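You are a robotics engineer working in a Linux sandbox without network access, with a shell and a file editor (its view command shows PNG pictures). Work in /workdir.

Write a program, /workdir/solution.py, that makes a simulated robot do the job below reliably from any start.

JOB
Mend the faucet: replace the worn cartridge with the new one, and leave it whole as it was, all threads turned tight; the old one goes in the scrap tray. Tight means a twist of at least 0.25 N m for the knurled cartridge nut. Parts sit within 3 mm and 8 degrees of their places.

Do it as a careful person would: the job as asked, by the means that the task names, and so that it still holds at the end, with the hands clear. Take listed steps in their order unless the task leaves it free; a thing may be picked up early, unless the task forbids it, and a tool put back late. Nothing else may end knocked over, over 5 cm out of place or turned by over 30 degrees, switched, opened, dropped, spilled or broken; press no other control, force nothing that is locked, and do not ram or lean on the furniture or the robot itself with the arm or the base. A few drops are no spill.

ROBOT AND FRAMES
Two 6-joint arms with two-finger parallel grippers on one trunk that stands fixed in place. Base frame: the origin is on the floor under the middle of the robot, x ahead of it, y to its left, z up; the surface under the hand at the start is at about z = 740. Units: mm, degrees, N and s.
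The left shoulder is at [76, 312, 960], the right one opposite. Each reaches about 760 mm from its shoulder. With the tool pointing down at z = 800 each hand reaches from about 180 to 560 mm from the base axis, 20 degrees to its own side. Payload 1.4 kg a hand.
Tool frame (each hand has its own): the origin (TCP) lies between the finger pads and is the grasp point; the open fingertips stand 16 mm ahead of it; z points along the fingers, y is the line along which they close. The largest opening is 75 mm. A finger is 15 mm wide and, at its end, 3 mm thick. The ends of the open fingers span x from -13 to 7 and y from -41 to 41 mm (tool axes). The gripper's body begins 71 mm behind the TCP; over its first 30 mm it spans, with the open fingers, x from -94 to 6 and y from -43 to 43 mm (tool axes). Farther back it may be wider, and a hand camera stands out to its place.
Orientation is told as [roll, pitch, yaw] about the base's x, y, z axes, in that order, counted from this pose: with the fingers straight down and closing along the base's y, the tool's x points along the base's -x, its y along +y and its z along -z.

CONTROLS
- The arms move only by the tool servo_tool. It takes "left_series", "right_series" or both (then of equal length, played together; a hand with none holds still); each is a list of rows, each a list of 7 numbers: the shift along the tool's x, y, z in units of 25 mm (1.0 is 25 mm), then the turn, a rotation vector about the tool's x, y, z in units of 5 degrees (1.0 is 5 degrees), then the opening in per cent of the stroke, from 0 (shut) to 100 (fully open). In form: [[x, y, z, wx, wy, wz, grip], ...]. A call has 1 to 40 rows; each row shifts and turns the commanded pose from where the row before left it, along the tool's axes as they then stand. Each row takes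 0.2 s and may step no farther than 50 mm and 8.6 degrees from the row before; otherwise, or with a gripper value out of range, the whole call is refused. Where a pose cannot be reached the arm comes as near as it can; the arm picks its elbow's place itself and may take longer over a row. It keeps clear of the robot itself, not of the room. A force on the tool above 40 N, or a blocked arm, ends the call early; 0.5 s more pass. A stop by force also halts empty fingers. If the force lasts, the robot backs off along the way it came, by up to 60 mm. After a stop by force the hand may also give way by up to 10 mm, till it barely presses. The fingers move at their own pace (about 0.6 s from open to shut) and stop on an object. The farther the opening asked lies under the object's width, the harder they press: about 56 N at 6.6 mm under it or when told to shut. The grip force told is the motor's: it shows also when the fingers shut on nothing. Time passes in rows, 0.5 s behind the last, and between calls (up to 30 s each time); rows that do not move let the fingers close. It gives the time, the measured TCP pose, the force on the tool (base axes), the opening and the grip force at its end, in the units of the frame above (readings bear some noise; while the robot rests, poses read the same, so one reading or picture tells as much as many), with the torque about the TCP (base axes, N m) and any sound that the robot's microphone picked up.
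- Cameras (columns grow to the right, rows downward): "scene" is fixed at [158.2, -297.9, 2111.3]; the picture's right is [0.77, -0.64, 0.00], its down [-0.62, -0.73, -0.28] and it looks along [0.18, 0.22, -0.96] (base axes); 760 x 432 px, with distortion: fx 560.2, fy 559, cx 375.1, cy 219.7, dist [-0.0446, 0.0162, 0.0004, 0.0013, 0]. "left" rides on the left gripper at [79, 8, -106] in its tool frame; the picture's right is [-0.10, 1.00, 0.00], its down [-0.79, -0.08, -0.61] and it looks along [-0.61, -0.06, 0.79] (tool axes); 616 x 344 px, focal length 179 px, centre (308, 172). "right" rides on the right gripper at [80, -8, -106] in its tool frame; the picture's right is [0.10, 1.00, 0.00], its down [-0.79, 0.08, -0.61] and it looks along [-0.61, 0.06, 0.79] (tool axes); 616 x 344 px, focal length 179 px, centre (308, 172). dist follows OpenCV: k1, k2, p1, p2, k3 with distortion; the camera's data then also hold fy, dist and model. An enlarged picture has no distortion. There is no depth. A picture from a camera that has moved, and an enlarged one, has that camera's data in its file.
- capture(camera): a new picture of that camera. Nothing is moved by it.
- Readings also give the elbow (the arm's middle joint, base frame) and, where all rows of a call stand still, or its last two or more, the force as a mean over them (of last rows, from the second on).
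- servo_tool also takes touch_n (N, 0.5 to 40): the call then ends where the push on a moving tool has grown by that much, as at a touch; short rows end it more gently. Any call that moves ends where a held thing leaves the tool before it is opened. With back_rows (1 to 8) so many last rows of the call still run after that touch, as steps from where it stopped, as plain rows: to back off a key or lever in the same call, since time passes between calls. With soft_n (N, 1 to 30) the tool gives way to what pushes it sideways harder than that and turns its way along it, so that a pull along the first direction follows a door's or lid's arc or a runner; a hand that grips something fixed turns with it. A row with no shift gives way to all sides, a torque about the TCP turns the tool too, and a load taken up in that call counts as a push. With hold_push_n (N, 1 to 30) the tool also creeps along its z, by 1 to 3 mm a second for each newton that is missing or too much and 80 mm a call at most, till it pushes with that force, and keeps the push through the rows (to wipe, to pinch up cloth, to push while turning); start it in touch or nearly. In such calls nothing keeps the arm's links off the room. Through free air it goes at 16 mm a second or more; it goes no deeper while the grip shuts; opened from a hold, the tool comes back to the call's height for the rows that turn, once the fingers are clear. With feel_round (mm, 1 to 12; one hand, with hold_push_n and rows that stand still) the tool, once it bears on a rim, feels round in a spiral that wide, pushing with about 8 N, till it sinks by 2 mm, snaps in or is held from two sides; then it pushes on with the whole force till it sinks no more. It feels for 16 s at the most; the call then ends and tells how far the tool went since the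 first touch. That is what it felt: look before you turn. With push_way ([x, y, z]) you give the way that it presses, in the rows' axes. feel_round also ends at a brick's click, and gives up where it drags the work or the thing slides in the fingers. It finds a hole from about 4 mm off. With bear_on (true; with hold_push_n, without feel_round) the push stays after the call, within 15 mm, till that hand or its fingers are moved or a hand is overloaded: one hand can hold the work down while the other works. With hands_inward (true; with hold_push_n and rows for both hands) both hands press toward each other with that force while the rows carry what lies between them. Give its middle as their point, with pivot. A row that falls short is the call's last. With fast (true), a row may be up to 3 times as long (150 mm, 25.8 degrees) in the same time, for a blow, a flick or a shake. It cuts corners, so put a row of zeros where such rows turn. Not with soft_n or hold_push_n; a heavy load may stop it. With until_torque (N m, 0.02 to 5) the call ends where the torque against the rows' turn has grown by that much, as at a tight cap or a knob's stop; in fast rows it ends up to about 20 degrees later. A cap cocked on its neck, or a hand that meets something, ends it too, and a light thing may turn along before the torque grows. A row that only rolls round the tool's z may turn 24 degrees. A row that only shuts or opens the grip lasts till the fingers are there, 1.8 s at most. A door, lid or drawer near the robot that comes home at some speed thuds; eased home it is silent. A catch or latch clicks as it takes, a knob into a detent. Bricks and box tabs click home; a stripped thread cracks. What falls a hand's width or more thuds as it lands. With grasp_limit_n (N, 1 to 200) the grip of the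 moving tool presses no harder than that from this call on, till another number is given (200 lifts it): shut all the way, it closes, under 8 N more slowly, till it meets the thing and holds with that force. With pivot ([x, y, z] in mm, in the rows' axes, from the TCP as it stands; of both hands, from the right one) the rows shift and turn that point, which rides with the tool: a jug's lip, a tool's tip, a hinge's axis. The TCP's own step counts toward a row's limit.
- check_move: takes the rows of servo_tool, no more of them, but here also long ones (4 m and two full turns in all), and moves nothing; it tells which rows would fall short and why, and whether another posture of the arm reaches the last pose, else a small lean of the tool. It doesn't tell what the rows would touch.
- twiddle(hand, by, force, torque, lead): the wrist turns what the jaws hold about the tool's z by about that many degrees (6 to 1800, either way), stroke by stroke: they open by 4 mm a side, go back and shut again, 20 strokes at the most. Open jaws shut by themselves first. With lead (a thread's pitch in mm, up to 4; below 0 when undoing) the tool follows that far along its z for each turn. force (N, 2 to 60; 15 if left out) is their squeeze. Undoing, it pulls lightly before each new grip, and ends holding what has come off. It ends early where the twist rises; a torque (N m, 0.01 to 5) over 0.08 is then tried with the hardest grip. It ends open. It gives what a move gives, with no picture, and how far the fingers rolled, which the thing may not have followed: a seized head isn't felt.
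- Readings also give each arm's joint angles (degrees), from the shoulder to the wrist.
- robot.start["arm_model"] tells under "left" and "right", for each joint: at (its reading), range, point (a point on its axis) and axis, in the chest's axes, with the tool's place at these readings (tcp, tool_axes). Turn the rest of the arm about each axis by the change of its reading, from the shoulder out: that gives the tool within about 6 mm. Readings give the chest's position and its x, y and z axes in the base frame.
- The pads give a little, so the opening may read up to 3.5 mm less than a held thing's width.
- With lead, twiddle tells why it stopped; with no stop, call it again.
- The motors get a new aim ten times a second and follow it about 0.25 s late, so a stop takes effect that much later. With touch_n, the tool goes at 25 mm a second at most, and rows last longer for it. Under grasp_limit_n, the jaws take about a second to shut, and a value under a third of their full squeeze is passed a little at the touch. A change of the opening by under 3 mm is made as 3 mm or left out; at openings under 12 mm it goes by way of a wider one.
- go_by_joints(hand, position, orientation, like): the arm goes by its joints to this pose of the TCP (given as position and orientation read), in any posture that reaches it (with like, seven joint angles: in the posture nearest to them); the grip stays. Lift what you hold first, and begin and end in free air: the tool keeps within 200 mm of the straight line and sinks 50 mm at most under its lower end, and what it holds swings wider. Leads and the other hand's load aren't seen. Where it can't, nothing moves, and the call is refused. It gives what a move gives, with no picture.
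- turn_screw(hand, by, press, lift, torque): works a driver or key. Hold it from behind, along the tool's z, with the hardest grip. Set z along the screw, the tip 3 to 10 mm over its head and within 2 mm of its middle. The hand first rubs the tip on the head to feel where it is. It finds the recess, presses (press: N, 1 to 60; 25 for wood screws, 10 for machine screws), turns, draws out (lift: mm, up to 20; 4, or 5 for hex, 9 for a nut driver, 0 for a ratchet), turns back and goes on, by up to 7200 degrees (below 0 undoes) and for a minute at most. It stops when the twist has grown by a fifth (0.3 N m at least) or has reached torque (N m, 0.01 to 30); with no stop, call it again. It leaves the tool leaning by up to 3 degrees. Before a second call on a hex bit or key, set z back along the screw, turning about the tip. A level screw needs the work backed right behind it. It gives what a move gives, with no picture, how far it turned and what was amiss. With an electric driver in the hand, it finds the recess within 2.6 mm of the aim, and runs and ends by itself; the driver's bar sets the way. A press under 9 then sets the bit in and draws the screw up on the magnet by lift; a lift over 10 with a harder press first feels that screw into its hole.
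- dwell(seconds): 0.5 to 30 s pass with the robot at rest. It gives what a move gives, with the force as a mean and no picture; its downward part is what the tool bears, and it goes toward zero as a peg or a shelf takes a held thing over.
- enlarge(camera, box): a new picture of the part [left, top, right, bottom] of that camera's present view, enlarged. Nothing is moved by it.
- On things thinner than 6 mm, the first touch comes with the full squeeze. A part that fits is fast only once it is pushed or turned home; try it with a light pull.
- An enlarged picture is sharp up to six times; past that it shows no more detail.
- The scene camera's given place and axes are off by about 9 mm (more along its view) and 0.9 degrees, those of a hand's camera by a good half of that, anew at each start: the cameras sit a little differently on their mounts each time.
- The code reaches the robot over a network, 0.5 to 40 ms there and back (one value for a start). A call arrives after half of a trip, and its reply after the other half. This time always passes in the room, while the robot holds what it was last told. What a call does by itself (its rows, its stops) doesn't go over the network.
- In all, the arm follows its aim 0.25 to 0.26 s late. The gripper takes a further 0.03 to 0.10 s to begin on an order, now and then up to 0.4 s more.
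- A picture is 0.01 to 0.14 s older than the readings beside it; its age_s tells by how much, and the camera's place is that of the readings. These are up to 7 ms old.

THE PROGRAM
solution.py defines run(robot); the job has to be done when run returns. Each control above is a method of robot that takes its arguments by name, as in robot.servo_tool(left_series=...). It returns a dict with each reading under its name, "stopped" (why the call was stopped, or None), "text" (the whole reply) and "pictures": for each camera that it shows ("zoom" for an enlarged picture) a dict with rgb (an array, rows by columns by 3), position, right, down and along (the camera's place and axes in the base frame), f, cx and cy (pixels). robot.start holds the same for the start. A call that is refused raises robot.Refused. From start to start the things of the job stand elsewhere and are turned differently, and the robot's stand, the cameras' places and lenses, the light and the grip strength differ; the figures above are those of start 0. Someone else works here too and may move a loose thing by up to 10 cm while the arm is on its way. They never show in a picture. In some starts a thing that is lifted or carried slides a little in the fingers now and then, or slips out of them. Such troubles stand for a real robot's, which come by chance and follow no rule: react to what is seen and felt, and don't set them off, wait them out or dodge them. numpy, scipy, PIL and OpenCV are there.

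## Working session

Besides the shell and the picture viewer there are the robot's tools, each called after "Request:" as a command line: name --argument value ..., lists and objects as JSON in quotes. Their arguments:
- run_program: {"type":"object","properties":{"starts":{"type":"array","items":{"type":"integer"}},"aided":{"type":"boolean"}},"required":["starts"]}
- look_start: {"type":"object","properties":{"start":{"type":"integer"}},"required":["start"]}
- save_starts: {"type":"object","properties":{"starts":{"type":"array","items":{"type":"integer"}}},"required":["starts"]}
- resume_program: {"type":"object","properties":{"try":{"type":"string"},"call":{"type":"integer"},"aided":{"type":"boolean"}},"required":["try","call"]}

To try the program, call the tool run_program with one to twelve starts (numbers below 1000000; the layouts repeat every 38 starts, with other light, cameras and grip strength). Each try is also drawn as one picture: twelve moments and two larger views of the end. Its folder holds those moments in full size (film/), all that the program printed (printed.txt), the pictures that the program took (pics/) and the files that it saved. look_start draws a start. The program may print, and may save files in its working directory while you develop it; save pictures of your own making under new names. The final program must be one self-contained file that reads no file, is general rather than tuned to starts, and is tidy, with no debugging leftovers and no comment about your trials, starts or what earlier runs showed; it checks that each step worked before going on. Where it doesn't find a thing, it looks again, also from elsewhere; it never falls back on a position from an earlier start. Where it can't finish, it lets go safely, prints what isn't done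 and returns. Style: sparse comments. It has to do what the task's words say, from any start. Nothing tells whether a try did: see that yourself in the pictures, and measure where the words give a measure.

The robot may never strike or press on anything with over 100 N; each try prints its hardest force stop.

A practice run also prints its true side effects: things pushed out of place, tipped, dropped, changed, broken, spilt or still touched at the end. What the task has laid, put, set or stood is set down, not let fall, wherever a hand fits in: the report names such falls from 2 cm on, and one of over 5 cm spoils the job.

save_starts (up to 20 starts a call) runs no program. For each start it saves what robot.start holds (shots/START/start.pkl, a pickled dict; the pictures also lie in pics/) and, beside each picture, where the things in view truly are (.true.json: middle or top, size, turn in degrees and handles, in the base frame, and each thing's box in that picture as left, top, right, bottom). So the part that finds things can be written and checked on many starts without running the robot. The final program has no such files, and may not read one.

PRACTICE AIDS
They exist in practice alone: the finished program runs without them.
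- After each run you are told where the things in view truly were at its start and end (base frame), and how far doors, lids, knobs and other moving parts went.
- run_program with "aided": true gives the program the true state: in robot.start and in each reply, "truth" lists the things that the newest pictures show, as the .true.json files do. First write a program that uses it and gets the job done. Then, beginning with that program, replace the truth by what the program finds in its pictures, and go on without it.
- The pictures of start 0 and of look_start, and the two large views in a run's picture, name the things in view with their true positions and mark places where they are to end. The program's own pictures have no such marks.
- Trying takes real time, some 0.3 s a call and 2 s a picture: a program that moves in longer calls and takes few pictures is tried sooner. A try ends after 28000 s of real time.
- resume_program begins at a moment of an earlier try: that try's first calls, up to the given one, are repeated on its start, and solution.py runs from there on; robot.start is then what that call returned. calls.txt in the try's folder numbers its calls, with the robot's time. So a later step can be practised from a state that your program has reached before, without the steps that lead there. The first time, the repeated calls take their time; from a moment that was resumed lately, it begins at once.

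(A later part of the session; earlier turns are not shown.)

```bash
cd /workdir && ls runs/049_start31/film runs/049_start31/pics | head -30; ls runs/049_start31/pics | tail -8; cat dev/pics.py; python3 - <<'E'
from PIL import Image, ImageDraw
import glob
ims=[]
for s in range(28,38):
    d=glob.glob(f'runs/04[89]_start{s}')[0]
    p=sorted(glob.glob(d+'/pics/*zoom*.png'))[-1]
    im=Image.open(p).convert('RGB'); im=im.resize((480,int(480*im.height/im.width))); ImageDraw.Draw(im).text((4,4),f'{s} {p.split("/")[-1]}',fill='yellow'); ims.append(im)
w,h=ims[0].size
M=Image.new('RGB',(w*3,h*4))
for i,im in enumerate(ims): M.paste(im,(i%3*w,i//3*h))
M.save('/tmp/m.png')
E
```

```text
runs/049_start31/film:
00_0s.png
01_35s.png
02_82s.png
03_117s.png
04_163s.png
05_233s.png
06_364s.png
07_502s.png
08_622s.png
09_732s.png
10_902s.png
11_1006s.png

runs/049_start31/pics:
000_left.json
000_left.png
000_right.json
000_right.png
000_scene.json
000_scene.png
007_zoom.json
007_zoom.png
008_zoom.json
008_zoom.png
013_zoom.json
013_zoom.png
014_zoom.json
014_zoom.png
017_zoom.json
672_zoom.json
672_zoom.png
681_zoom.json
681_zoom.png
684_zoom.json
684_zoom.png
698_zoom.json
698_zoom.png
import sys,glob,os; sys.path.insert(0,'/workdir/dev')
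from vt import *
# pics.py RUN START call,call,... [cols] [scale]   pictures taken at those calls, with the fits drawn in
def by_call(run,start):
    D=f'/workdir/runs/{run}_start{start}'
    calls=[l.split() for l in open(D+'/calls.txt')]
    n=[int(c[0]) for c in calls if c[-1]=='enlarge']
    fs=sorted(glob.glob(D+'/pics/*zoom.png'),key=lambda f:int(os.path.basename(f).split('_')[0]))
    return dict(zip(n,fs))
def load(f):
    d=json.load(open(f[:-4]+'.json')); d['rgb']=np.array(Image.open(f).convert('RGB')); return d
if __name__=='__main__':
    ims=[]
    k=float(sys.argv[3]) if len(sys.argv)>3 else 1
    for item in sys.argv[1].split('+'):
        run,start,cs=item.split(':'); m=by_call(run,start)
        try: dr=pickle.load(open(f'/workdir/runs/{run}_start{start}/dbg.pkl','rb'))['draw']
        except Exception: dr=[]
        if '-' in cs: a,b=map(int,cs.split('-')); cs=[c for c in m if a<=c<=b]
        else: cs=[int(c) for c in cs.split(',')]
        for c in cs:
            im=cv2.resize(load(m[c])['rgb'],None,fx=k,fy=k,interpolation=cv2.INTER_AREA if k<1 else cv2.INTER_CUBIC); t=f'{start}:{c}'
            for i,d in enumerate([d for d in dr if d[0]==c]):
                t+=f' {d[1][:6]} {d[2]:.2f}'
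                if not os.environ.get('RAW'):
                  for p in d[3]: cv2.circle(im,(int(((p[0]+.5)*k-.5)*16),int(((p[1]+.5)*k-.5)*16)),10,[(255,0,255),(0,255,255),(255,255,0)][i%3],-1,cv2.LINE_AA,4)
            cv2.putText(im,t,(4,14),cv2.FONT_HERSHEY_SIMPLEX,0.45,(255,255,0),1,cv2.LINE_AA); ims.append(im)
    sheet(ims,int(sys.argv[2]) if len(sys.argv)>2 else 3)
```

View /tmp/m.png

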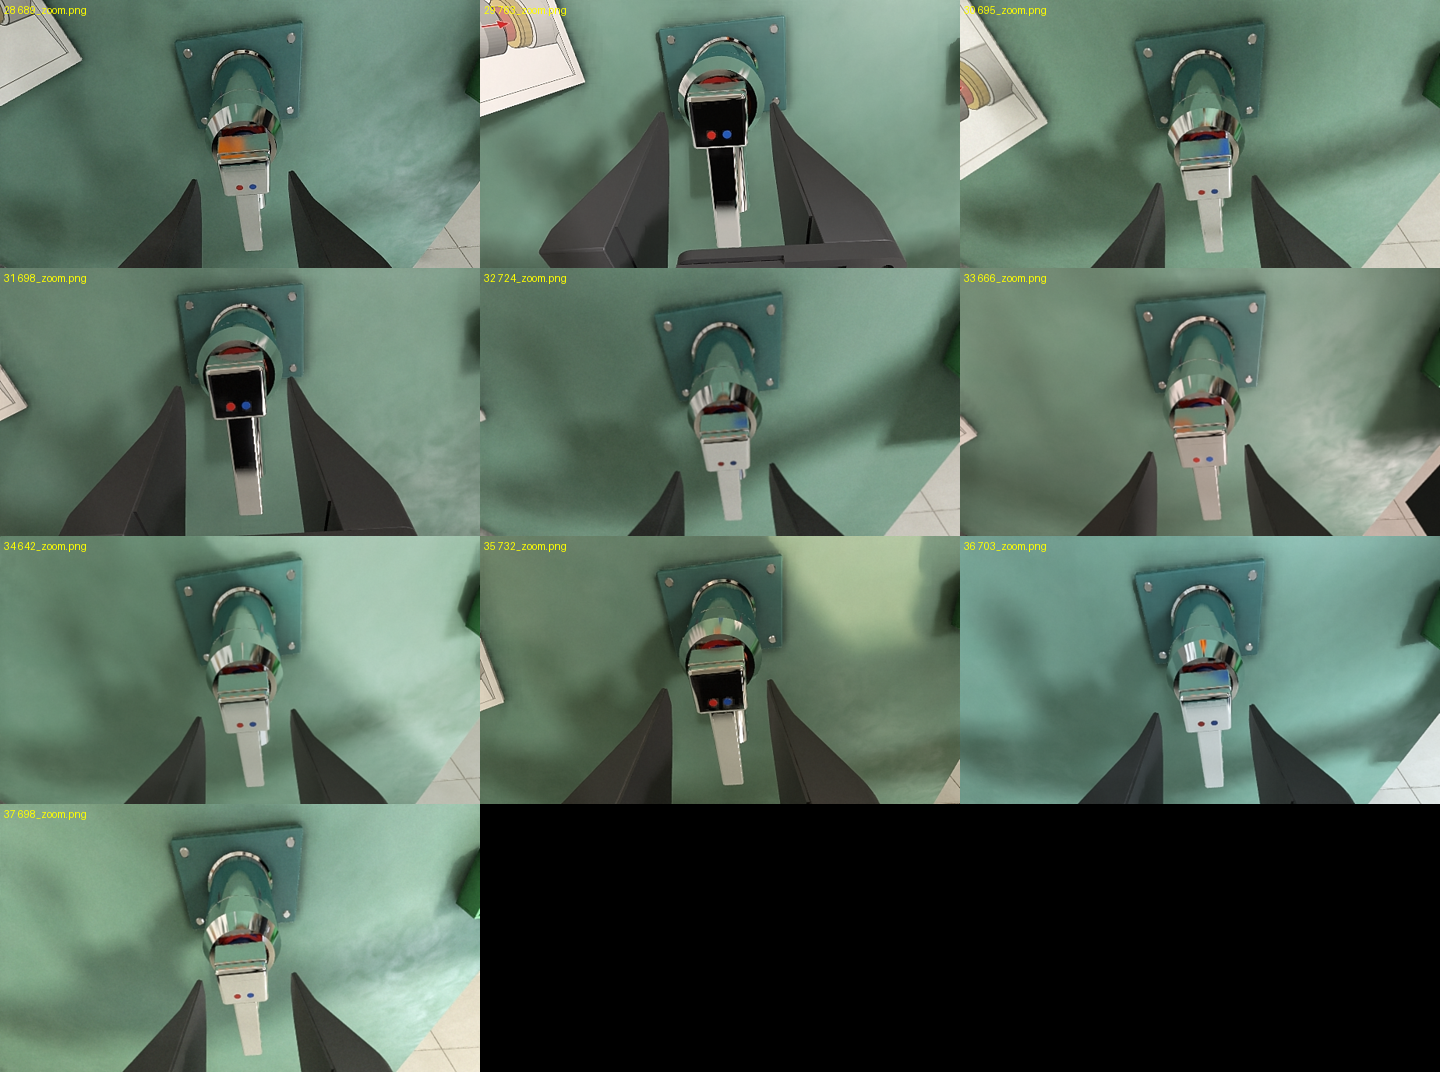

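View /workdir/runs/049_start31/film.png

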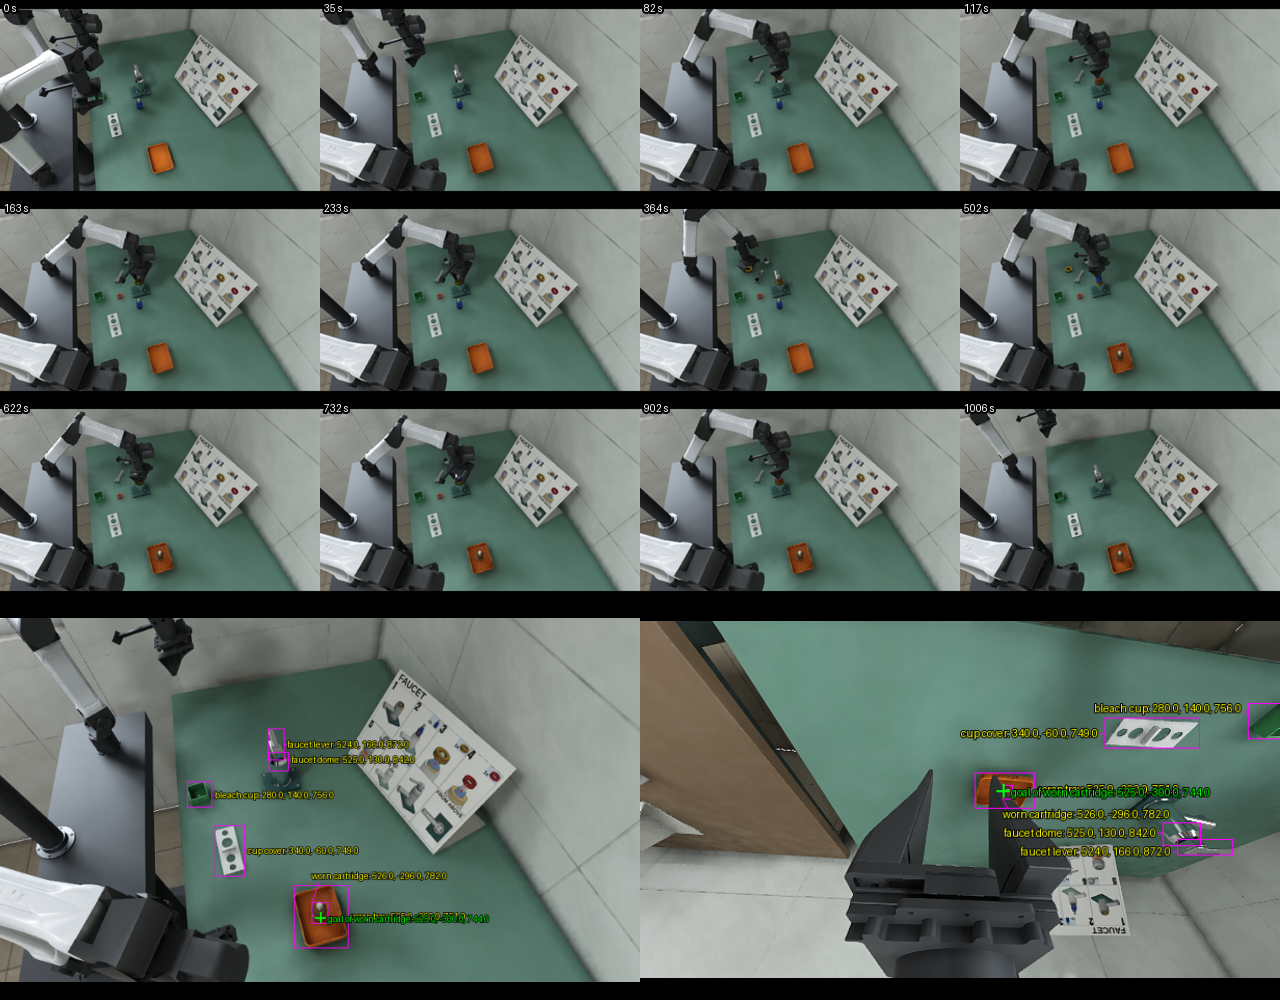

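```bash
cd /workdir && for s in 31 32 37; do echo $s; awk '$NF=="enlarge"{printf "%s@%d ",$1,$2}' runs/049_start$s/calls.txt; echo; done; head -60 runs/049_start37/calls.txt | tail -40 | awk '{printf "%s:%s:%s  ",$1,$2,substr($4,1,5)}'
```

```text
31
6@8 7@8 11@11 12@11 15@13 18@17 19@17 22@25 23@25 26@31 27@31 30@37 31@37 35@46 38@50 48@64 55@74 59@81 62@86 70@99 77@109 81@115 84@119 93@130 100@140 104@145 110@153 135@202 163@254 188@302 217@355 224@366 228@376 231@379 239@390 246@400 251@410 255@417 258@421 266@433 267@433 270@436 277@446 282@456 283@456 284@457 287@461 290@464 294@469 297@473 308@488 311@491 325@510 329@516 332@519 340@532 343@537 352@547 356@551 362@559 406@634 451@709 491@779 532@844 551@869 554@872 562@885 565@889 574@900 578@906 581@910 589@923 592@927 606@949 607@950 611@957 614@961 623@974 626@978 640@999 
32
6@7 7@7 11@9 12@10 15@11 18@15 19@15 22@25 23@25 26@29 27@29 30@35 31@35 35@43 38@46 47@58 54@68 58@74 61@77 71@92 78@102 82@107 85@111 95@124 103@136 107@143 113@151 141@203 169@255 194@301 222@354 229@364 233@369 236@373 244@384 245@384 248@387 255@398 258@401 259@401 260@402 264@405 267@408 277@425 280@428 287@438 291@444 294@448 303@463 306@467 315@478 319@485 325@493 365@561 405@630 447@702 486@765 498@778 504@786 513@798 528@818 531@822 540@834 543@838 551@848 555@853 558@857 568@872 571@877 589@902 590@903 594@908 597@912 611@930 614@934 623@949 634@967 646@986 657@1003 667@1019 
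37
6@6 7@7 11@9 12@10 15@11 18@15 19@15 22@24 23@24 26@30 27@30 30@34 31@34 35@42 38@47 48@60 55@71 58@74 59@74 63@86 66@90 74@103 81@113 85@120 88@124 96@135 104@147 108@151 114@160 140@210 169@263 196@314 223@367 230@377 234@387 237@391 248@405 255@415 259@420 262@423 274@442 275@442 278@444 285@455 288@459 289@459 290@460 293@463 296@468 300@472 303@475 314@491 317@494 325@505 329@513 332@516 341@532 344@536 355@550 359@554 365@562 409@638 456@718 498@792 536@856 551@874 554@877 564@893 567@897 577@910 581@916 584@920 592@933 595@937 613@963 614@965 618@972 621@976 629@988 632@991 642@1008 
21:24.8:servo  22:24.8:enlar  23:24.9:enlar  24:27.5:go_by  25:30.0:servo  26:30.1:enlar  27:30.1:enlar  28:31.8:go_by  29:34.1:servo  30:34.2:enlar  31:34.2:enlar  32:38.1:servo  33:38.9:go_by  34:42.8:servo  35:42.9:enlar  36:45.4:servo  37:47.0:servo  38:47.0:enlar  39:49.1:servo  40:50.2:servo  41:51.1:servo  42:53.1:servo  43:53.8:servo  44:54.7:go_by  45:57.5:servo  46:58.4:go_by  47:60.8:servo  48:60.8:enlar  49:62.0:servo  50:64.6:servo  51:66.7:servo  52:67.8:servo  53:69.0:servo  54:71.1:servo  55:71.1:enlar  56:72.2:go_by  57:73.9:servo  58:74.0:enlar  59:74.1:enlar  60:81.3:servo  
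```

```bash
cd /workdir && python3 dev/pics.py 049:31:329,332,611+049:32:447,486,498,504,513,528+049:37:48,55,58,59,63,66 3 0.75; sed -n 484,530p runs/049_start32/calls.txt | awk '{printf "%s:%s:%s  ",$1,$2,substr($4,1,5)}'; echo; sed -n 56,66p runs/049_start37/calls.txt
```

```text
484:764.5:servo  485:765.3:go_by  486:765.3:enlar  487:766.3:servo  488:767.6:servo  489:769.0:servo  490:770.2:servo  491:770.9:servo  492:772.0:servo  493:772.9:servo  494:776.0:servo  495:777.0:servo  496:777.7:go_by  497:778.5:servo  498:778.5:enlar  499:779.9:servo  500:782.2:servo  501:783.1:servo  502:786.2:servo  503:786.9:go_by  504:786.9:enlar  505:788.0:servo  506:790.0:servo  507:790.7:servo  508:792.6:servo  509:793.7:servo  510:794.8:servo  511:797.4:servo  512:798.1:go_by  513:798.1:enlar  514:799.3:servo  515:800.9:servo  516:801.6:servo  517:802.7:servo  518:803.8:servo  519:805.0:servo  520:806.1:servo  521:806.8:servo  522:807.9:servo  523:808.8:servo  524:811.9:servo  525:813.1:servo  526:813.8:go_by  527:818.6:servo  528:818.6:enlar  529:819.5:servo  530:822.0:servo  
56 72.2 s go_by_joints
57 73.9 s servo_tool
58 74.0 s enlarge
59 74.1 s enlarge
60 81.3 s servo_tool
61 82.1 s go_by_joints
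62 86.3 s servo_tool
63 86.3 s enlarge
64 87.9 s servo_tool
65 90.1 s servo_tool
66 90.1 s enlarge
```

View /tmp/m.png

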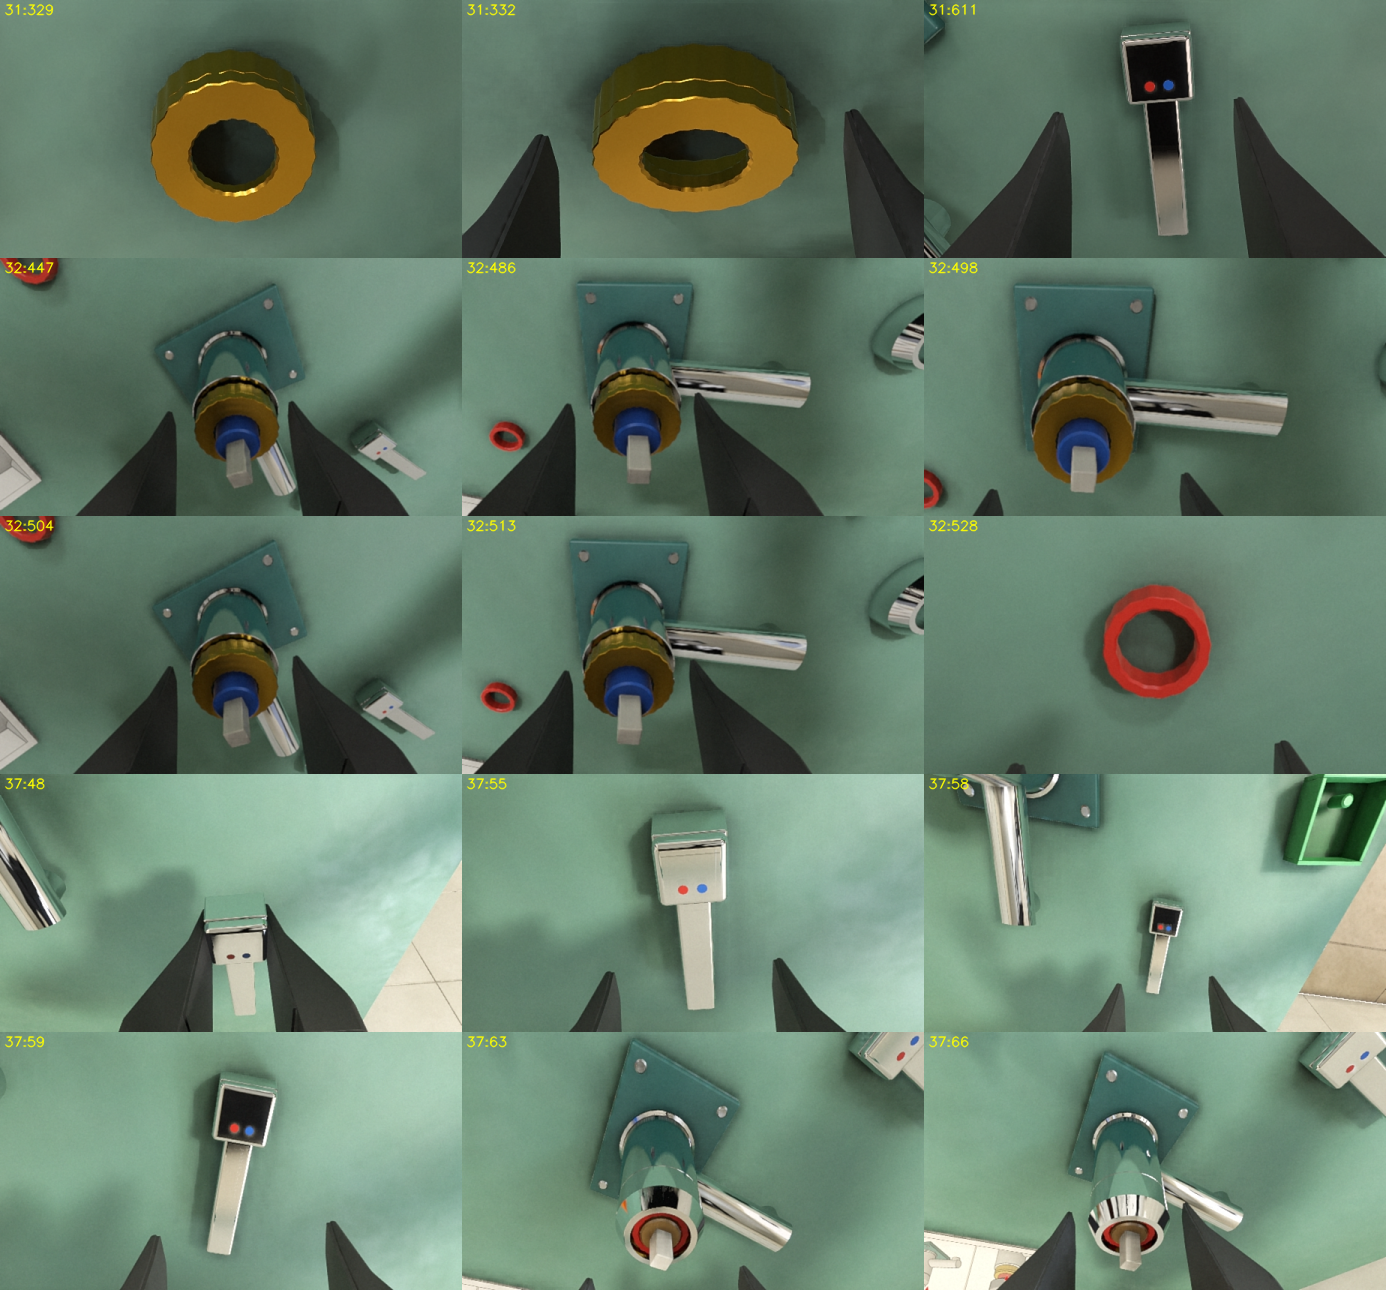

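```bash
cd /workdir && python3 dev/pics.py 049:31:325,532,565,626 2 0.8; md5sum solution.py runs/049_start31/solution.py runs/048_start28/solution.py; for s in 29 30 31 32 33 34 35 36 37; do echo "$s: $(cat runs/049_start$s/printed.txt | tr '\n' '|')"; done
```

```text
dec6a25ed4ae0d406bbdf6fcc6bd1249  solution.py
dec6a25ed4ae0d406bbdf6fcc6bd1249  runs/049_start31/solution.py
dec6a25ed4ae0d406bbdf6fcc6bd1249  runs/048_start28/solution.py
29: The faucet is mended.|
30: The faucet is mended.|
31: The faucet is mended.|
32: tighten the nut: the fingers missed the nut|The faucet is mended.|
33: The faucet is mended.|
34: The faucet is mended.|
35: The faucet is mended.|
36: The faucet is mended.|
37: take the lever off: there is no clear way for the hand|The faucet is mended.|
```

View /tmp/m.png

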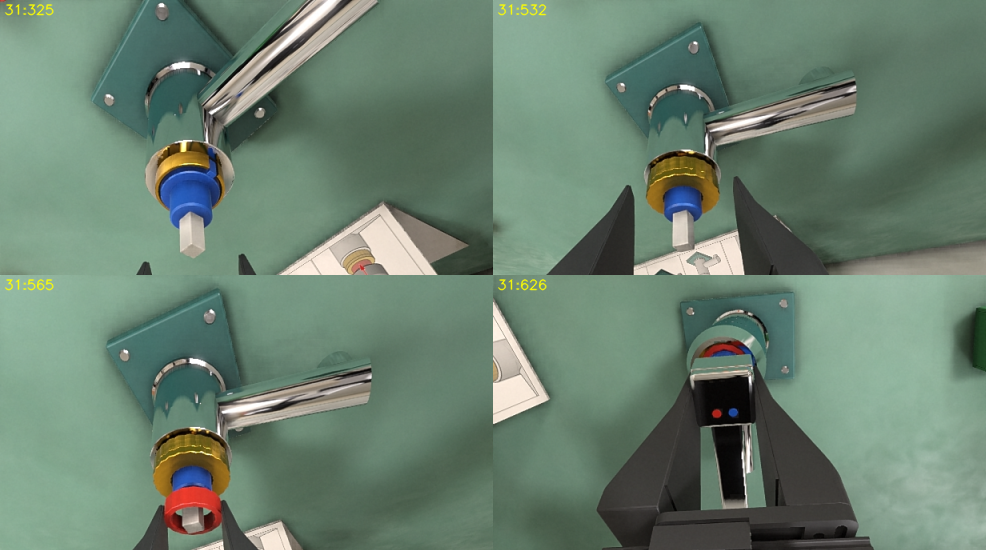

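Request:
run_program --starts '[3800,3803,3806,3809,3812,3815,3818,3820,3822,3824,3827,3831]'

```text
start 3800: the program ran to its end; ended at 1067 s after 696 calls; force stops 0; side effects: none; picture: runs/050_start3800/film.png
truly, at the start (base frame, mm): new cartridge middle [510.0, -73.0, 778.0], turned -29.0 degrees; heat limit ring middle [525.0, 130.0, 848.0], turned -180.0 degrees; faucet lever middle [525.0, 166.0, 872.0], turned -180.0 degrees; faucet dome middle [525.0, 130.0, 842.0], turned -180.0 degrees; scrap tray top [484.0, -247.0, 744.0], turned 50.0 degrees; bleach cup middle [280.0, 140.0, 756.0], turned -82.0 degrees; cup cover middle [340.0, -60.0, 749.0], turned -86.0 degrees; scrap tray middle [484.0, -247.0, 751.0], turned 50.0 degrees
truly, at the end (base frame, mm): new cartridge middle [525.0, 132.0, 840.0], turned -179.0 degrees; heat limit ring middle [525.0, 130.0, 848.0], turned -180.0 degrees; faucet lever middle [525.0, 166.0, 872.0], turned -180.0 degrees; knurled cartridge nut middle [525.0, 130.0, 835.0], turned 95.0 degrees; faucet dome middle [525.0, 130.0, 842.0], turned -180.0 degrees; worn cartridge middle [485.0, -250.0, 782.0], turned 139.0 degrees; scrap tray top [484.0, -247.0, 744.0], turned 50.0 degrees; scrap tray middle [484.0, -247.0, 751.0], turned 50.0 degrees; bleach cup middle [280.0, 140.0, 756.0], turned -82.0 degrees; cup cover middle [340.0, -60.0, 749.0], turned -86.0 degrees
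The faucet is mended.

start 3803: the program ran to its end; ended at 1041 s after 667 calls; force stops 0; side effects: none; picture: runs/050_start3803/film.png
truly, at the start (base frame, mm): new cartridge middle [650.0, 248.0, 778.0], turned -97.0 degrees; heat limit ring middle [475.0, 180.0, 848.0], turned -180.0 degrees; faucet lever middle [475.0, 216.0, 872.0], turned -180.0 degrees; faucet dome middle [475.0, 180.0, 842.0], turned -180.0 degrees; scrap tray top [511.0, -119.0, 744.0], turned -82.0 degrees; scrap tray middle [511.0, -119.0, 751.0], turned -82.0 degrees; bleach cup middle [230.0, 190.0, 756.0], turned -82.0 degrees; cup cover middle [290.0, -10.0, 749.0], turned -86.0 degrees; leaflet middle [729.0, -103.0, 873.0], turned -88.0 degrees
truly, at the end (base frame, mm): new cartridge middle [475.0, 181.0, 840.0], turned -176.0 degrees; heat limit ring middle [475.0, 179.0, 848.0], turned -178.0 degrees; faucet lever middle [473.0, 216.0, 872.0], turned -177.0 degrees; knurled cartridge nut middle [475.0, 180.0, 835.0], turned -147.0 degrees; faucet dome middle [475.0, 180.0, 842.0], turned -180.0 degrees; worn cartridge middle [509.0, -120.0, 782.0], turned 130.0 degrees; scrap tray top [511.0, -119.0, 744.0], turned -82.0 degrees; bleach cup middle [230.0, 190.0, 756.0], turned -82.0 degrees; scrap tray middle [511.0, -119.0, 751.0], turned -82.0 degrees
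The faucet is mended.

start 3806: the program ran to its end; ended at 1026 s after 660 calls; force stops 0; side effects: none; picture: runs/050_start3806/film.png
truly, at the start (base frame, mm): new cartridge middle [540.0, -92.0, 778.0], turned -47.0 degrees; heat limit ring middle [425.0, 230.0, 848.0], turned -180.0 degrees; faucet lever middle [425.0, 266.0, 872.0], turned -180.0 degrees; faucet dome middle [425.0, 230.0, 842.0], turned -180.0 degrees; scrap tray top [478.0, 67.0, 744.0], turned 72.0 degrees; bleach cup middle [180.0, 240.0, 756.0], turned -82.0 degrees; cup cover middle [240.0, 40.0, 749.0], turned -86.0 degrees; scrap tray middle [478.0, 67.0, 751.0], turned 72.0 degrees
truly, at the end (base frame, mm): new cartridge middle [425.0, 231.0, 840.0], turned 180.0 degrees; heat limit ring middle [425.0, 229.0, 848.0], turned 180.0 degrees; faucet lever middle [425.0, 266.0, 872.0], turned 180.0 degrees; knurled cartridge nut middle [425.0, 230.0, 835.0], turned -158.0 degrees; faucet dome middle [425.0, 230.0, 842.0], turned -180.0 degrees; worn cartridge middle [481.0, 67.0, 782.0], turned 73.0 degrees; scrap tray top [478.0, 67.0, 744.0], turned 72.0 degrees; bleach cup middle [180.0, 240.0, 756.0], turned -82.0 degrees
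The faucet is mended.

start 3809: the program ran to its end; ended at 994 s after 647 calls; force stops 0; side effects: none; picture: runs/050_start3809/film.png
truly, at the start (base frame, mm): new cartridge middle [344.0, 254.0, 778.0], turned -91.0 degrees; heat limit ring middle [475.0, 180.0, 848.0], turned -180.0 degrees; faucet lever middle [475.0, 216.0, 872.0], turned -180.0 degrees; faucet dome middle [475.0, 180.0, 842.0], turned -180.0 degrees; scrap tray top [487.0, -199.0, 744.0], turned -179.0 degrees; scrap tray middle [487.0, -199.0, 751.0], turned -179.0 degrees; bleach cup middle [230.0, 190.0, 756.0], turned -82.0 degrees; cup cover middle [290.0, -10.0, 749.0], turned -86.0 degrees
truly, at the end (base frame, mm): new cartridge middle [475.0, 181.0, 840.0], turned -180.0 degrees; heat limit ring middle [475.0, 180.0, 848.0], turned -179.0 degrees; faucet lever middle [475.0, 216.0, 872.0], turned -180.0 degrees; knurled cartridge nut middle [475.0, 180.0, 835.0], turned 120.0 degrees; faucet dome middle [475.0, 180.0, 842.0], turned -168.0 degrees; worn cartridge middle [489.0, -203.0, 782.0], turned 122.0 degrees; scrap tray top [487.0, -199.0, 744.0], turned -179.0 degrees; bleach cup middle [230.0, 190.0, 756.0], turned -82.0 degrees; scrap tray middle [487.0, -199.0, 751.0], turned -179.0 degrees
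take the dome off: the dome slipped out of the fingers
The faucet is mended.

start 3812: the program ran to its end; ended at 1092 s after 687 calls; force stops 0; side effects: none; picture: runs/050_start3812/film.png
truly, at the start (base frame, mm): new cartridge middle [519.0, 66.0, 778.0], turned 72.0 degrees; heat limit ring middle [525.0, 180.0, 848.0], turned -180.0 degrees; faucet lever middle [525.0, 216.0, 872.0], turned -180.0 degrees; faucet dome middle [525.0, 180.0, 842.0], turned -180.0 degrees; scrap tray top [475.0, -155.0, 744.0], turned 176.0 degrees; cup cover middle [340.0, -10.0, 749.0], turned -86.0 degrees; scrap tray middle [475.0, -155.0, 751.0], turned 176.0 degrees; bleach cup middle [280.0, 190.0, 756.0], turned -82.0 degrees
truly, at the end (base frame, mm): new cartridge middle [525.0, 182.0, 840.0], turned -179.0 degrees; heat limit ring middle [525.0, 180.0, 848.0], turned 180.0 degrees; faucet lever middle [525.0, 216.0, 872.0], turned -179.0 degrees; knurled cartridge nut middle [525.0, 180.0, 835.0], turned -98.0 degrees; faucet dome middle [525.0, 180.0, 842.0], turned -180.0 degrees; worn cartridge middle [474.0, -159.0, 782.0], turned 117.0 degrees; scrap tray top [475.0, -155.0, 744.0], turned 176.0 degrees; bleach cup middle [280.0, 190.0, 756.0], turned -82.0 degrees; scrap tray middle [475.0, -155.0, 751.0], turned 176.0 degrees
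The faucet is mended.

start 3815: the program ran to its end; ended at 917 s after 596 calls; force stops 0; side effects: none; picture: runs/050_start3815/film.png
truly, at the start (base frame, mm): new cartridge middle [325.0, 223.0, 778.0], turned 69.0 degrees; heat limit ring middle [425.0, 280.0, 848.0], turned -180.0 degrees; faucet lever middle [425.0, 316.0, 872.0], turned -180.0 degrees; faucet dome middle [425.0, 280.0, 842.0], turned -180.0 degrees; scrap tray top [445.0, 116.0, 744.0], turned 68.0 degrees; bleach cup middle [180.0, 290.0, 756.0], turned -82.0 degrees; cup cover middle [240.0, 90.0, 749.0], turned -86.0 degrees; scrap tray middle [445.0, 116.0, 751.0], turned 68.0 degrees
truly, at the end (base frame, mm): new cartridge middle [425.0, 281.0, 840.0], turned -178.0 degrees; heat limit ring middle [425.0, 279.0, 848.0], turned 180.0 degrees; faucet lever middle [424.0, 316.0, 872.0], turned -178.0 degrees; knurled cartridge nut middle [425.0, 280.0, 835.0], turned 69.0 degrees; faucet dome middle [425.0, 280.0, 842.0], turned -180.0 degrees; worn cartridge middle [448.0, 118.0, 782.0], turned 158.0 degrees; scrap tray top [445.0, 116.0, 744.0], turned 68.0 degrees; bleach cup middle [180.0, 290.0, 756.0], turned -82.0 degrees; cup cover middle [240.0, 90.0, 749.0], turned -86.0 degrees; scrap tray middle [445.0, 116.0, 751.0], turned 68.0 degrees
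The faucet is mended.

start 3818: the program ran to its end; ended at 466 s after 274 calls; force stops 0; side effects: none; picture: runs/050_start3818/film.png
truly, at the start (base frame, mm): new cartridge middle [590.0, 150.0, 778.0], turned -5.0 degrees; faucet lever middle [475.0, 366.0, 872.0], turned -180.0 degrees; faucet dome middle [475.0, 330.0, 842.0], turned -180.0 degrees; scrap tray top [413.0, 216.0, 744.0], turned -22.0 degrees; bleach cup middle [230.0, 340.0, 756.0], turned -82.0 degrees; cup cover middle [290.0, 140.0, 749.0], turned -86.0 degrees; scrap tray middle [413.0, 216.0, 751.0], turned -22.0 degrees
truly, at the end (base frame, mm): new cartridge middle [590.0, 150.0, 778.0], turned -5.0 degrees; heat limit ring middle [359.0, 359.0, 745.0], turned 150.0 degrees; faucet lever middle [360.0, 472.0, 752.0], turned -180.0 degrees; faucet dome middle [441.0, 40.0, 756.0], turned 150.0 degrees; worn cartridge middle [474.0, 331.0, 840.0], turned -179.0 degrees; scrap tray top [413.0, 216.0, 744.0], turned -22.0 degrees; bleach cup middle [230.0, 340.0, 756.0], turned -82.0 degrees; scrap tray middle [413.0, 216.0, 751.0], turned -22.0 degrees; cup cover middle [290.0, 140.0, 749.0], turned -86.0 degrees
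take the nut off: the nut slipped out of the fingers
take the nut off: no hand can bring the nut where it has to go
take the nut off: no hand can bring the nut where it has to go
take the nut off: no hand can bring the nut where it has to go
take the nut off: no hand can bring the nut where it has to go
take the nut off: no hand can bring the nut where it has to go
take the nut off: no hand can bring the nut where it has to go
take the nut off: no hand can bring the nut where it has to go
Not done: take the nut off; put the worn cartridge in the scrap tray; fit the new cartridge; fit the nut; tighten the nut; fit the ring; fit the dome; fit the lever

start 3820: the program ran to its end; ended at 1171 s after 739 calls; force stops 0; side effects: none; picture: runs/050_start3820/film.png
truly, at the start (base frame, mm): new cartridge middle [613.0, -11.0, 778.0], turned -33.0 degrees; heat limit ring middle [525.0, 180.0, 848.0], turned -180.0 degrees; faucet lever middle [525.0, 216.0, 872.0], turned -180.0 degrees; faucet dome middle [525.0, 180.0, 842.0], turned -180.0 degrees; scrap tray top [479.0, -200.0, 744.0], turned 1.0 degrees; bleach cup middle [280.0, 190.0, 756.0], turned -82.0 degrees; cup cover middle [340.0, -10.0, 749.0], turned -86.0 degrees; scrap tray middle [479.0, -200.0, 751.0], turned 1.0 degrees
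truly, at the end (base frame, mm): new cartridge middle [525.0, 182.0, 840.0], turned -180.0 degrees; heat limit ring middle [525.0, 180.0, 848.0], turned -179.0 degrees; faucet lever middle [525.0, 216.0, 872.0], turned -180.0 degrees; knurled cartridge nut middle [525.0, 180.0, 835.0], turned -177.0 degrees; faucet dome middle [525.0, 180.0, 842.0], turned 179.0 degrees; worn cartridge middle [479.0, -201.0, 782.0], turned 122.0 degrees; scrap tray top [479.0, -200.0, 744.0], turned 1.0 degrees; bleach cup middle [280.0, 190.0, 756.0], turned -82.0 degrees; scrap tray middle [479.0, -200.0, 751.0], turned 1.0 degrees
The faucet is mended.

start 3822: the program ran to its end; ended at 969 s after 616 calls; force stops 0; side effects: none; picture: runs/050_start3822/film.png
truly, at the start (base frame, mm): new cartridge middle [456.0, 175.0, 778.0], turned -71.0 degrees; heat limit ring middle [475.0, 330.0, 848.0], turned -180.0 degrees; faucet lever middle [475.0, 366.0, 872.0], turned -180.0 degrees; faucet dome middle [475.0, 330.0, 842.0], turned -180.0 degrees; scrap tray top [426.0, 37.0, 744.0], turned 161.0 degrees; bleach cup middle [230.0, 340.0, 756.0], turned -82.0 degrees; scrap tray middle [426.0, 37.0, 751.0], turned 161.0 degrees; cup cover middle [290.0, 140.0, 749.0], turned -86.0 degrees
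truly, at the end (base frame, mm): new cartridge middle [475.0, 332.0, 840.0], turned -180.0 degrees; heat limit ring middle [476.0, 330.0, 848.0], turned 180.0 degrees; faucet lever middle [475.0, 366.0, 872.0], turned 180.0 degrees; knurled cartridge nut middle [475.0, 330.0, 835.0], turned 166.0 degrees; faucet dome middle [475.0, 330.0, 842.0], turned 180.0 degrees; worn cartridge middle [429.0, 38.0, 782.0], turned 131.0 degrees; scrap tray top [426.0, 37.0, 744.0], turned 161.0 degrees; bleach cup middle [230.0, 340.0, 756.0], turned -82.0 degrees; cup cover middle [290.0, 140.0, 749.0], turned -86.0 degrees
take the nut off: the nut slipped out of the fingers
The faucet is mended.

start 3824: the program ran to its end; ended at 1001 s after 623 calls; force stops 0; side effects: none; picture: runs/050_start3824/film.png
truly, at the start (base frame, mm): new cartridge middle [459.0, 61.0, 778.0], turned 77.0 degrees; heat limit ring middle [425.0, 280.0, 848.0], turned -180.0 degrees; faucet lever middle [425.0, 316.0, 872.0], turned -180.0 degrees; faucet dome middle [425.0, 280.0, 842.0], turned -180.0 degrees; scrap tray top [425.0, -150.0, 744.0], turned -90.0 degrees; scrap tray middle [425.0, -150.0, 751.0], turned -90.0 degrees; bleach cup middle [180.0, 290.0, 756.0], turned -82.0 degrees; cup cover middle [240.0, 90.0, 749.0], turned -86.0 degrees
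truly, at the end (base frame, mm): new cartridge middle [425.0, 282.0, 840.0], turned -178.0 degrees; heat limit ring middle [425.0, 280.0, 848.0], turned 180.0 degrees; faucet lever middle [423.0, 316.0, 872.0], turned -178.0 degrees; knurled cartridge nut middle [425.0, 280.0, 835.0], turned 117.0 degrees; faucet dome middle [425.0, 280.0, 842.0], turned -179.0 degrees; worn cartridge middle [424.0, -149.0, 782.0], turned 92.0 degrees; scrap tray top [425.0, -150.0, 744.0], turned -90.0 degrees; bleach cup middle [180.0, 290.0, 756.0], turned -82.0 degrees; scrap tray middle [425.0, -150.0, 751.0], turned -90.0 degrees; cup cover middle [240.0, 90.0, 749.0], turned -86.0 degrees
take the lever off: the lever slipped out of the fingers
The faucet is mended.

start 3827: the program ran to its end; ended at 961 s after 612 calls; force stops 0; side effects: none; picture: runs/050_start3827/film.png
truly, at the start (base frame, mm): new cartridge middle [370.0, 143.0, 778.0], turned 8.0 degrees; heat limit ring middle [425.0, 230.0, 848.0], turned -180.0 degrees; faucet lever middle [425.0, 266.0, 872.0], turned -180.0 degrees; faucet dome middle [425.0, 230.0, 842.0], turned -180.0 degrees; scrap tray top [409.0, -109.0, 744.0], turned 170.0 degrees; scrap tray middle [409.0, -109.0, 751.0], turned 170.0 degrees; bleach cup middle [180.0, 240.0, 756.0], turned -82.0 degrees; cup cover middle [240.0, 40.0, 749.0], turned -86.0 degrees
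truly, at the end (base frame, mm): new cartridge middle [425.0, 231.0, 840.0], turned -178.0 degrees; heat limit ring middle [426.0, 230.0, 848.0], turned -179.0 degrees; faucet lever middle [424.0, 266.0, 872.0], turned -178.0 degrees; knurled cartridge nut middle [425.0, 230.0, 835.0], turned -172.0 degrees; faucet dome middle [425.0, 230.0, 842.0], turned -179.0 degrees; worn cartridge middle [391.0, -102.0, 782.0], turned -160.0 degrees; scrap tray top [409.0, -109.0, 744.0], turned 170.0 degrees; bleach cup middle [180.0, 240.0, 756.0], turned -82.0 degrees; scrap tray middle [409.0, -109.0, 751.0], turned 170.0 degrees
The faucet is mended.

start 3831: the program ran to its end; ended at 1053 s after 659 calls; force stops 0; side effects: none; picture: runs/050_start3831/film.png
truly, at the start (base frame, mm): new cartridge middle [495.0, 18.0, 778.0], turned -154.0 degrees; faucet lever middle [525.0, 166.0, 872.0], turned -180.0 degrees; faucet dome middle [525.0, 130.0, 842.0], turned -180.0 degrees; scrap tray top [525.0, -300.0, 744.0], turned -90.0 degrees; cup cover middle [340.0, -60.0, 749.0], turned -86.0 degrees; bleach cup middle [280.0, 140.0, 756.0], turned -82.0 degrees; scrap tray middle [525.0, -300.0, 751.0], turned -90.0 degrees
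truly, at the end (base frame, mm): new cartridge middle [525.0, 132.0, 840.0], turned -177.0 degrees; heat limit ring middle [524.0, 130.0, 848.0], turned -180.0 degrees; faucet lever middle [523.0, 166.0, 872.0], turned -177.0 degrees; knurled cartridge nut middle [525.0, 130.0, 835.0], turned -166.0 degrees; faucet dome middle [525.0, 130.0, 842.0], turned -179.0 degrees; worn cartridge middle [526.0, -296.0, 782.0], turned 149.0 degrees; scrap tray top [525.0, -300.0, 744.0], turned -90.0 degrees; scrap tray middle [525.0, -300.0, 751.0], turned -90.0 degrees; bleach cup middle [280.0, 140.0, 756.0], turned -82.0 degrees; cup cover middle [340.0, -60.0, 749.0], turned -86.0 degrees
The faucet is mended.
```

View /workdir/runs/050_start3818/film.png

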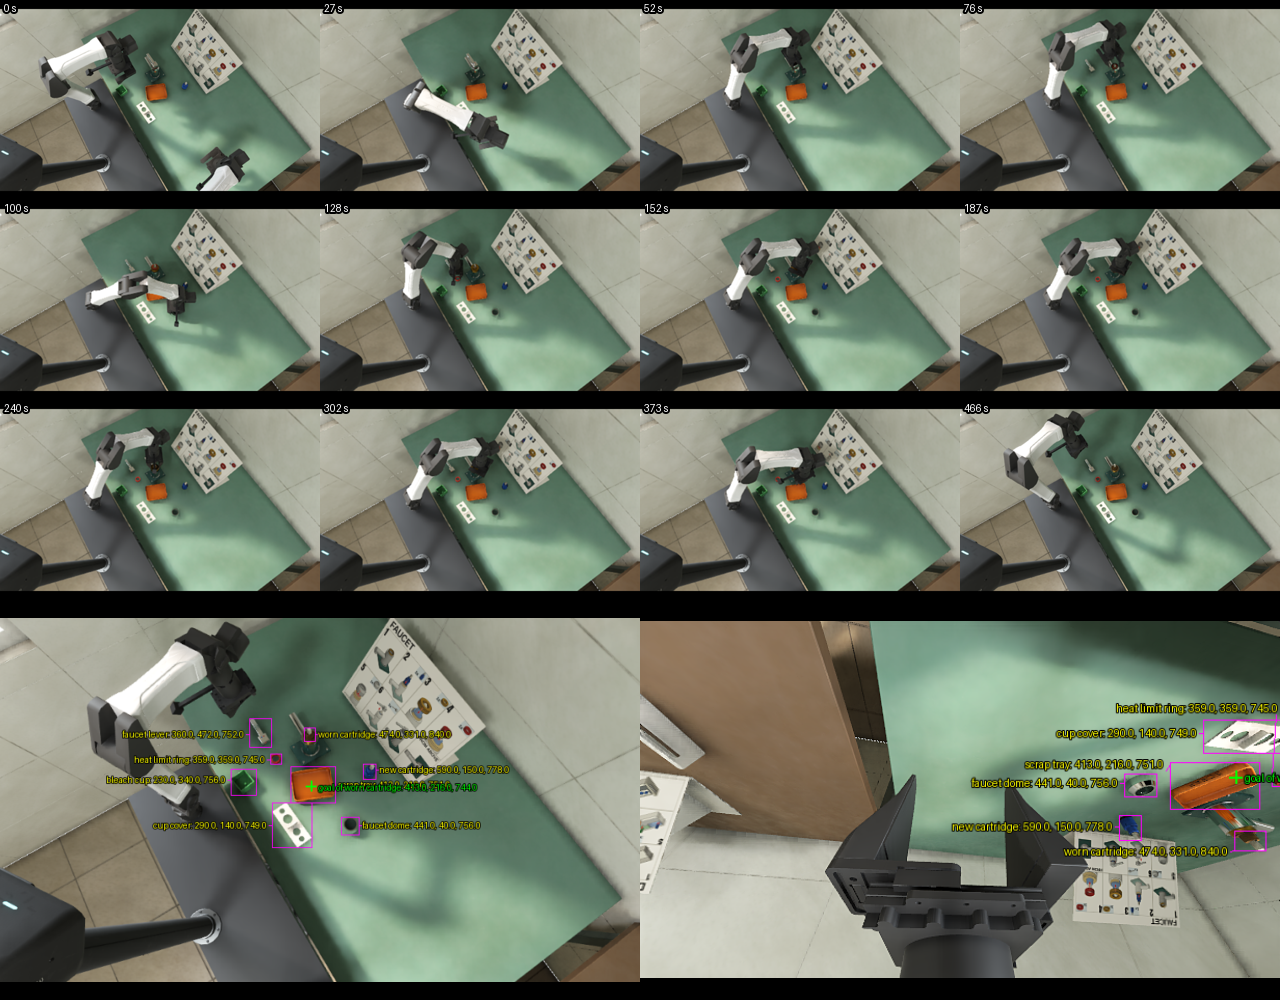

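```bash
cd /workdir && md5sum solution.py && cp -r src /tmp/w/src_050 && cp solution.py /tmp/w/solution_050.py; sed -n '215,280p' runs/050_start3818/calls.txt | awk '{printf "%s:%s:%s  ",$1,$2,substr($4,1,5)}'
```

```text
dec6a25ed4ae0d406bbdf6fcc6bd1249  solution.py
215:343.6:servo  216:346.8:servo  217:349.3:servo  218:350.2:go_by  219:353.0:servo  220:353.9:servo  221:354.7:go_by  222:355.9:servo  223:355.9:enlar  224:356.8:go_by  225:360.1:servo  226:360.1:enlar  227:365.5:go_by  228:369.4:servo  229:369.4:enlar  230:370.2:go_by  231:373.0:servo  232:373.0:enlar  233:373.8:go_by  234:375.7:servo  235:375.7:enlar  236:376.5:go_by  237:379.2:servo  238:379.2:enlar  239:380.0:go_by  240:384.1:servo  241:384.1:enlar  242:385.0:go_by  243:386.7:servo  244:386.7:enlar  245:387.5:go_by  246:389.7:servo  247:389.7:enlar  248:390.5:go_by  249:395.4:servo  250:395.4:enlar  251:396.2:go_by  252:399.2:servo  253:399.2:enlar  254:403.5:go_by  255:406.4:servo  256:407.2:go_by  257:410.5:servo  258:410.5:enlar  259:411.3:go_by  260:414.1:servo  261:414.1:enlar  262:418.6:go_by  263:422.5:servo  264:422.5:enlar  265:423.3:go_by  266:427.3:servo  267:428.0:go_by  268:430.3:servo  269:430.3:enlar  270:431.1:go_by  271:432.7:servo  272:432.7:enlar  273:463.4:go_by  274:466.1:servo  
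```

```bash
cd /workdir && python3 dev/pics.py 050:3818:223,226,229,232,238,244,250,253,258,261,264,269,272 3 0.75
```

```text
(no output)
```

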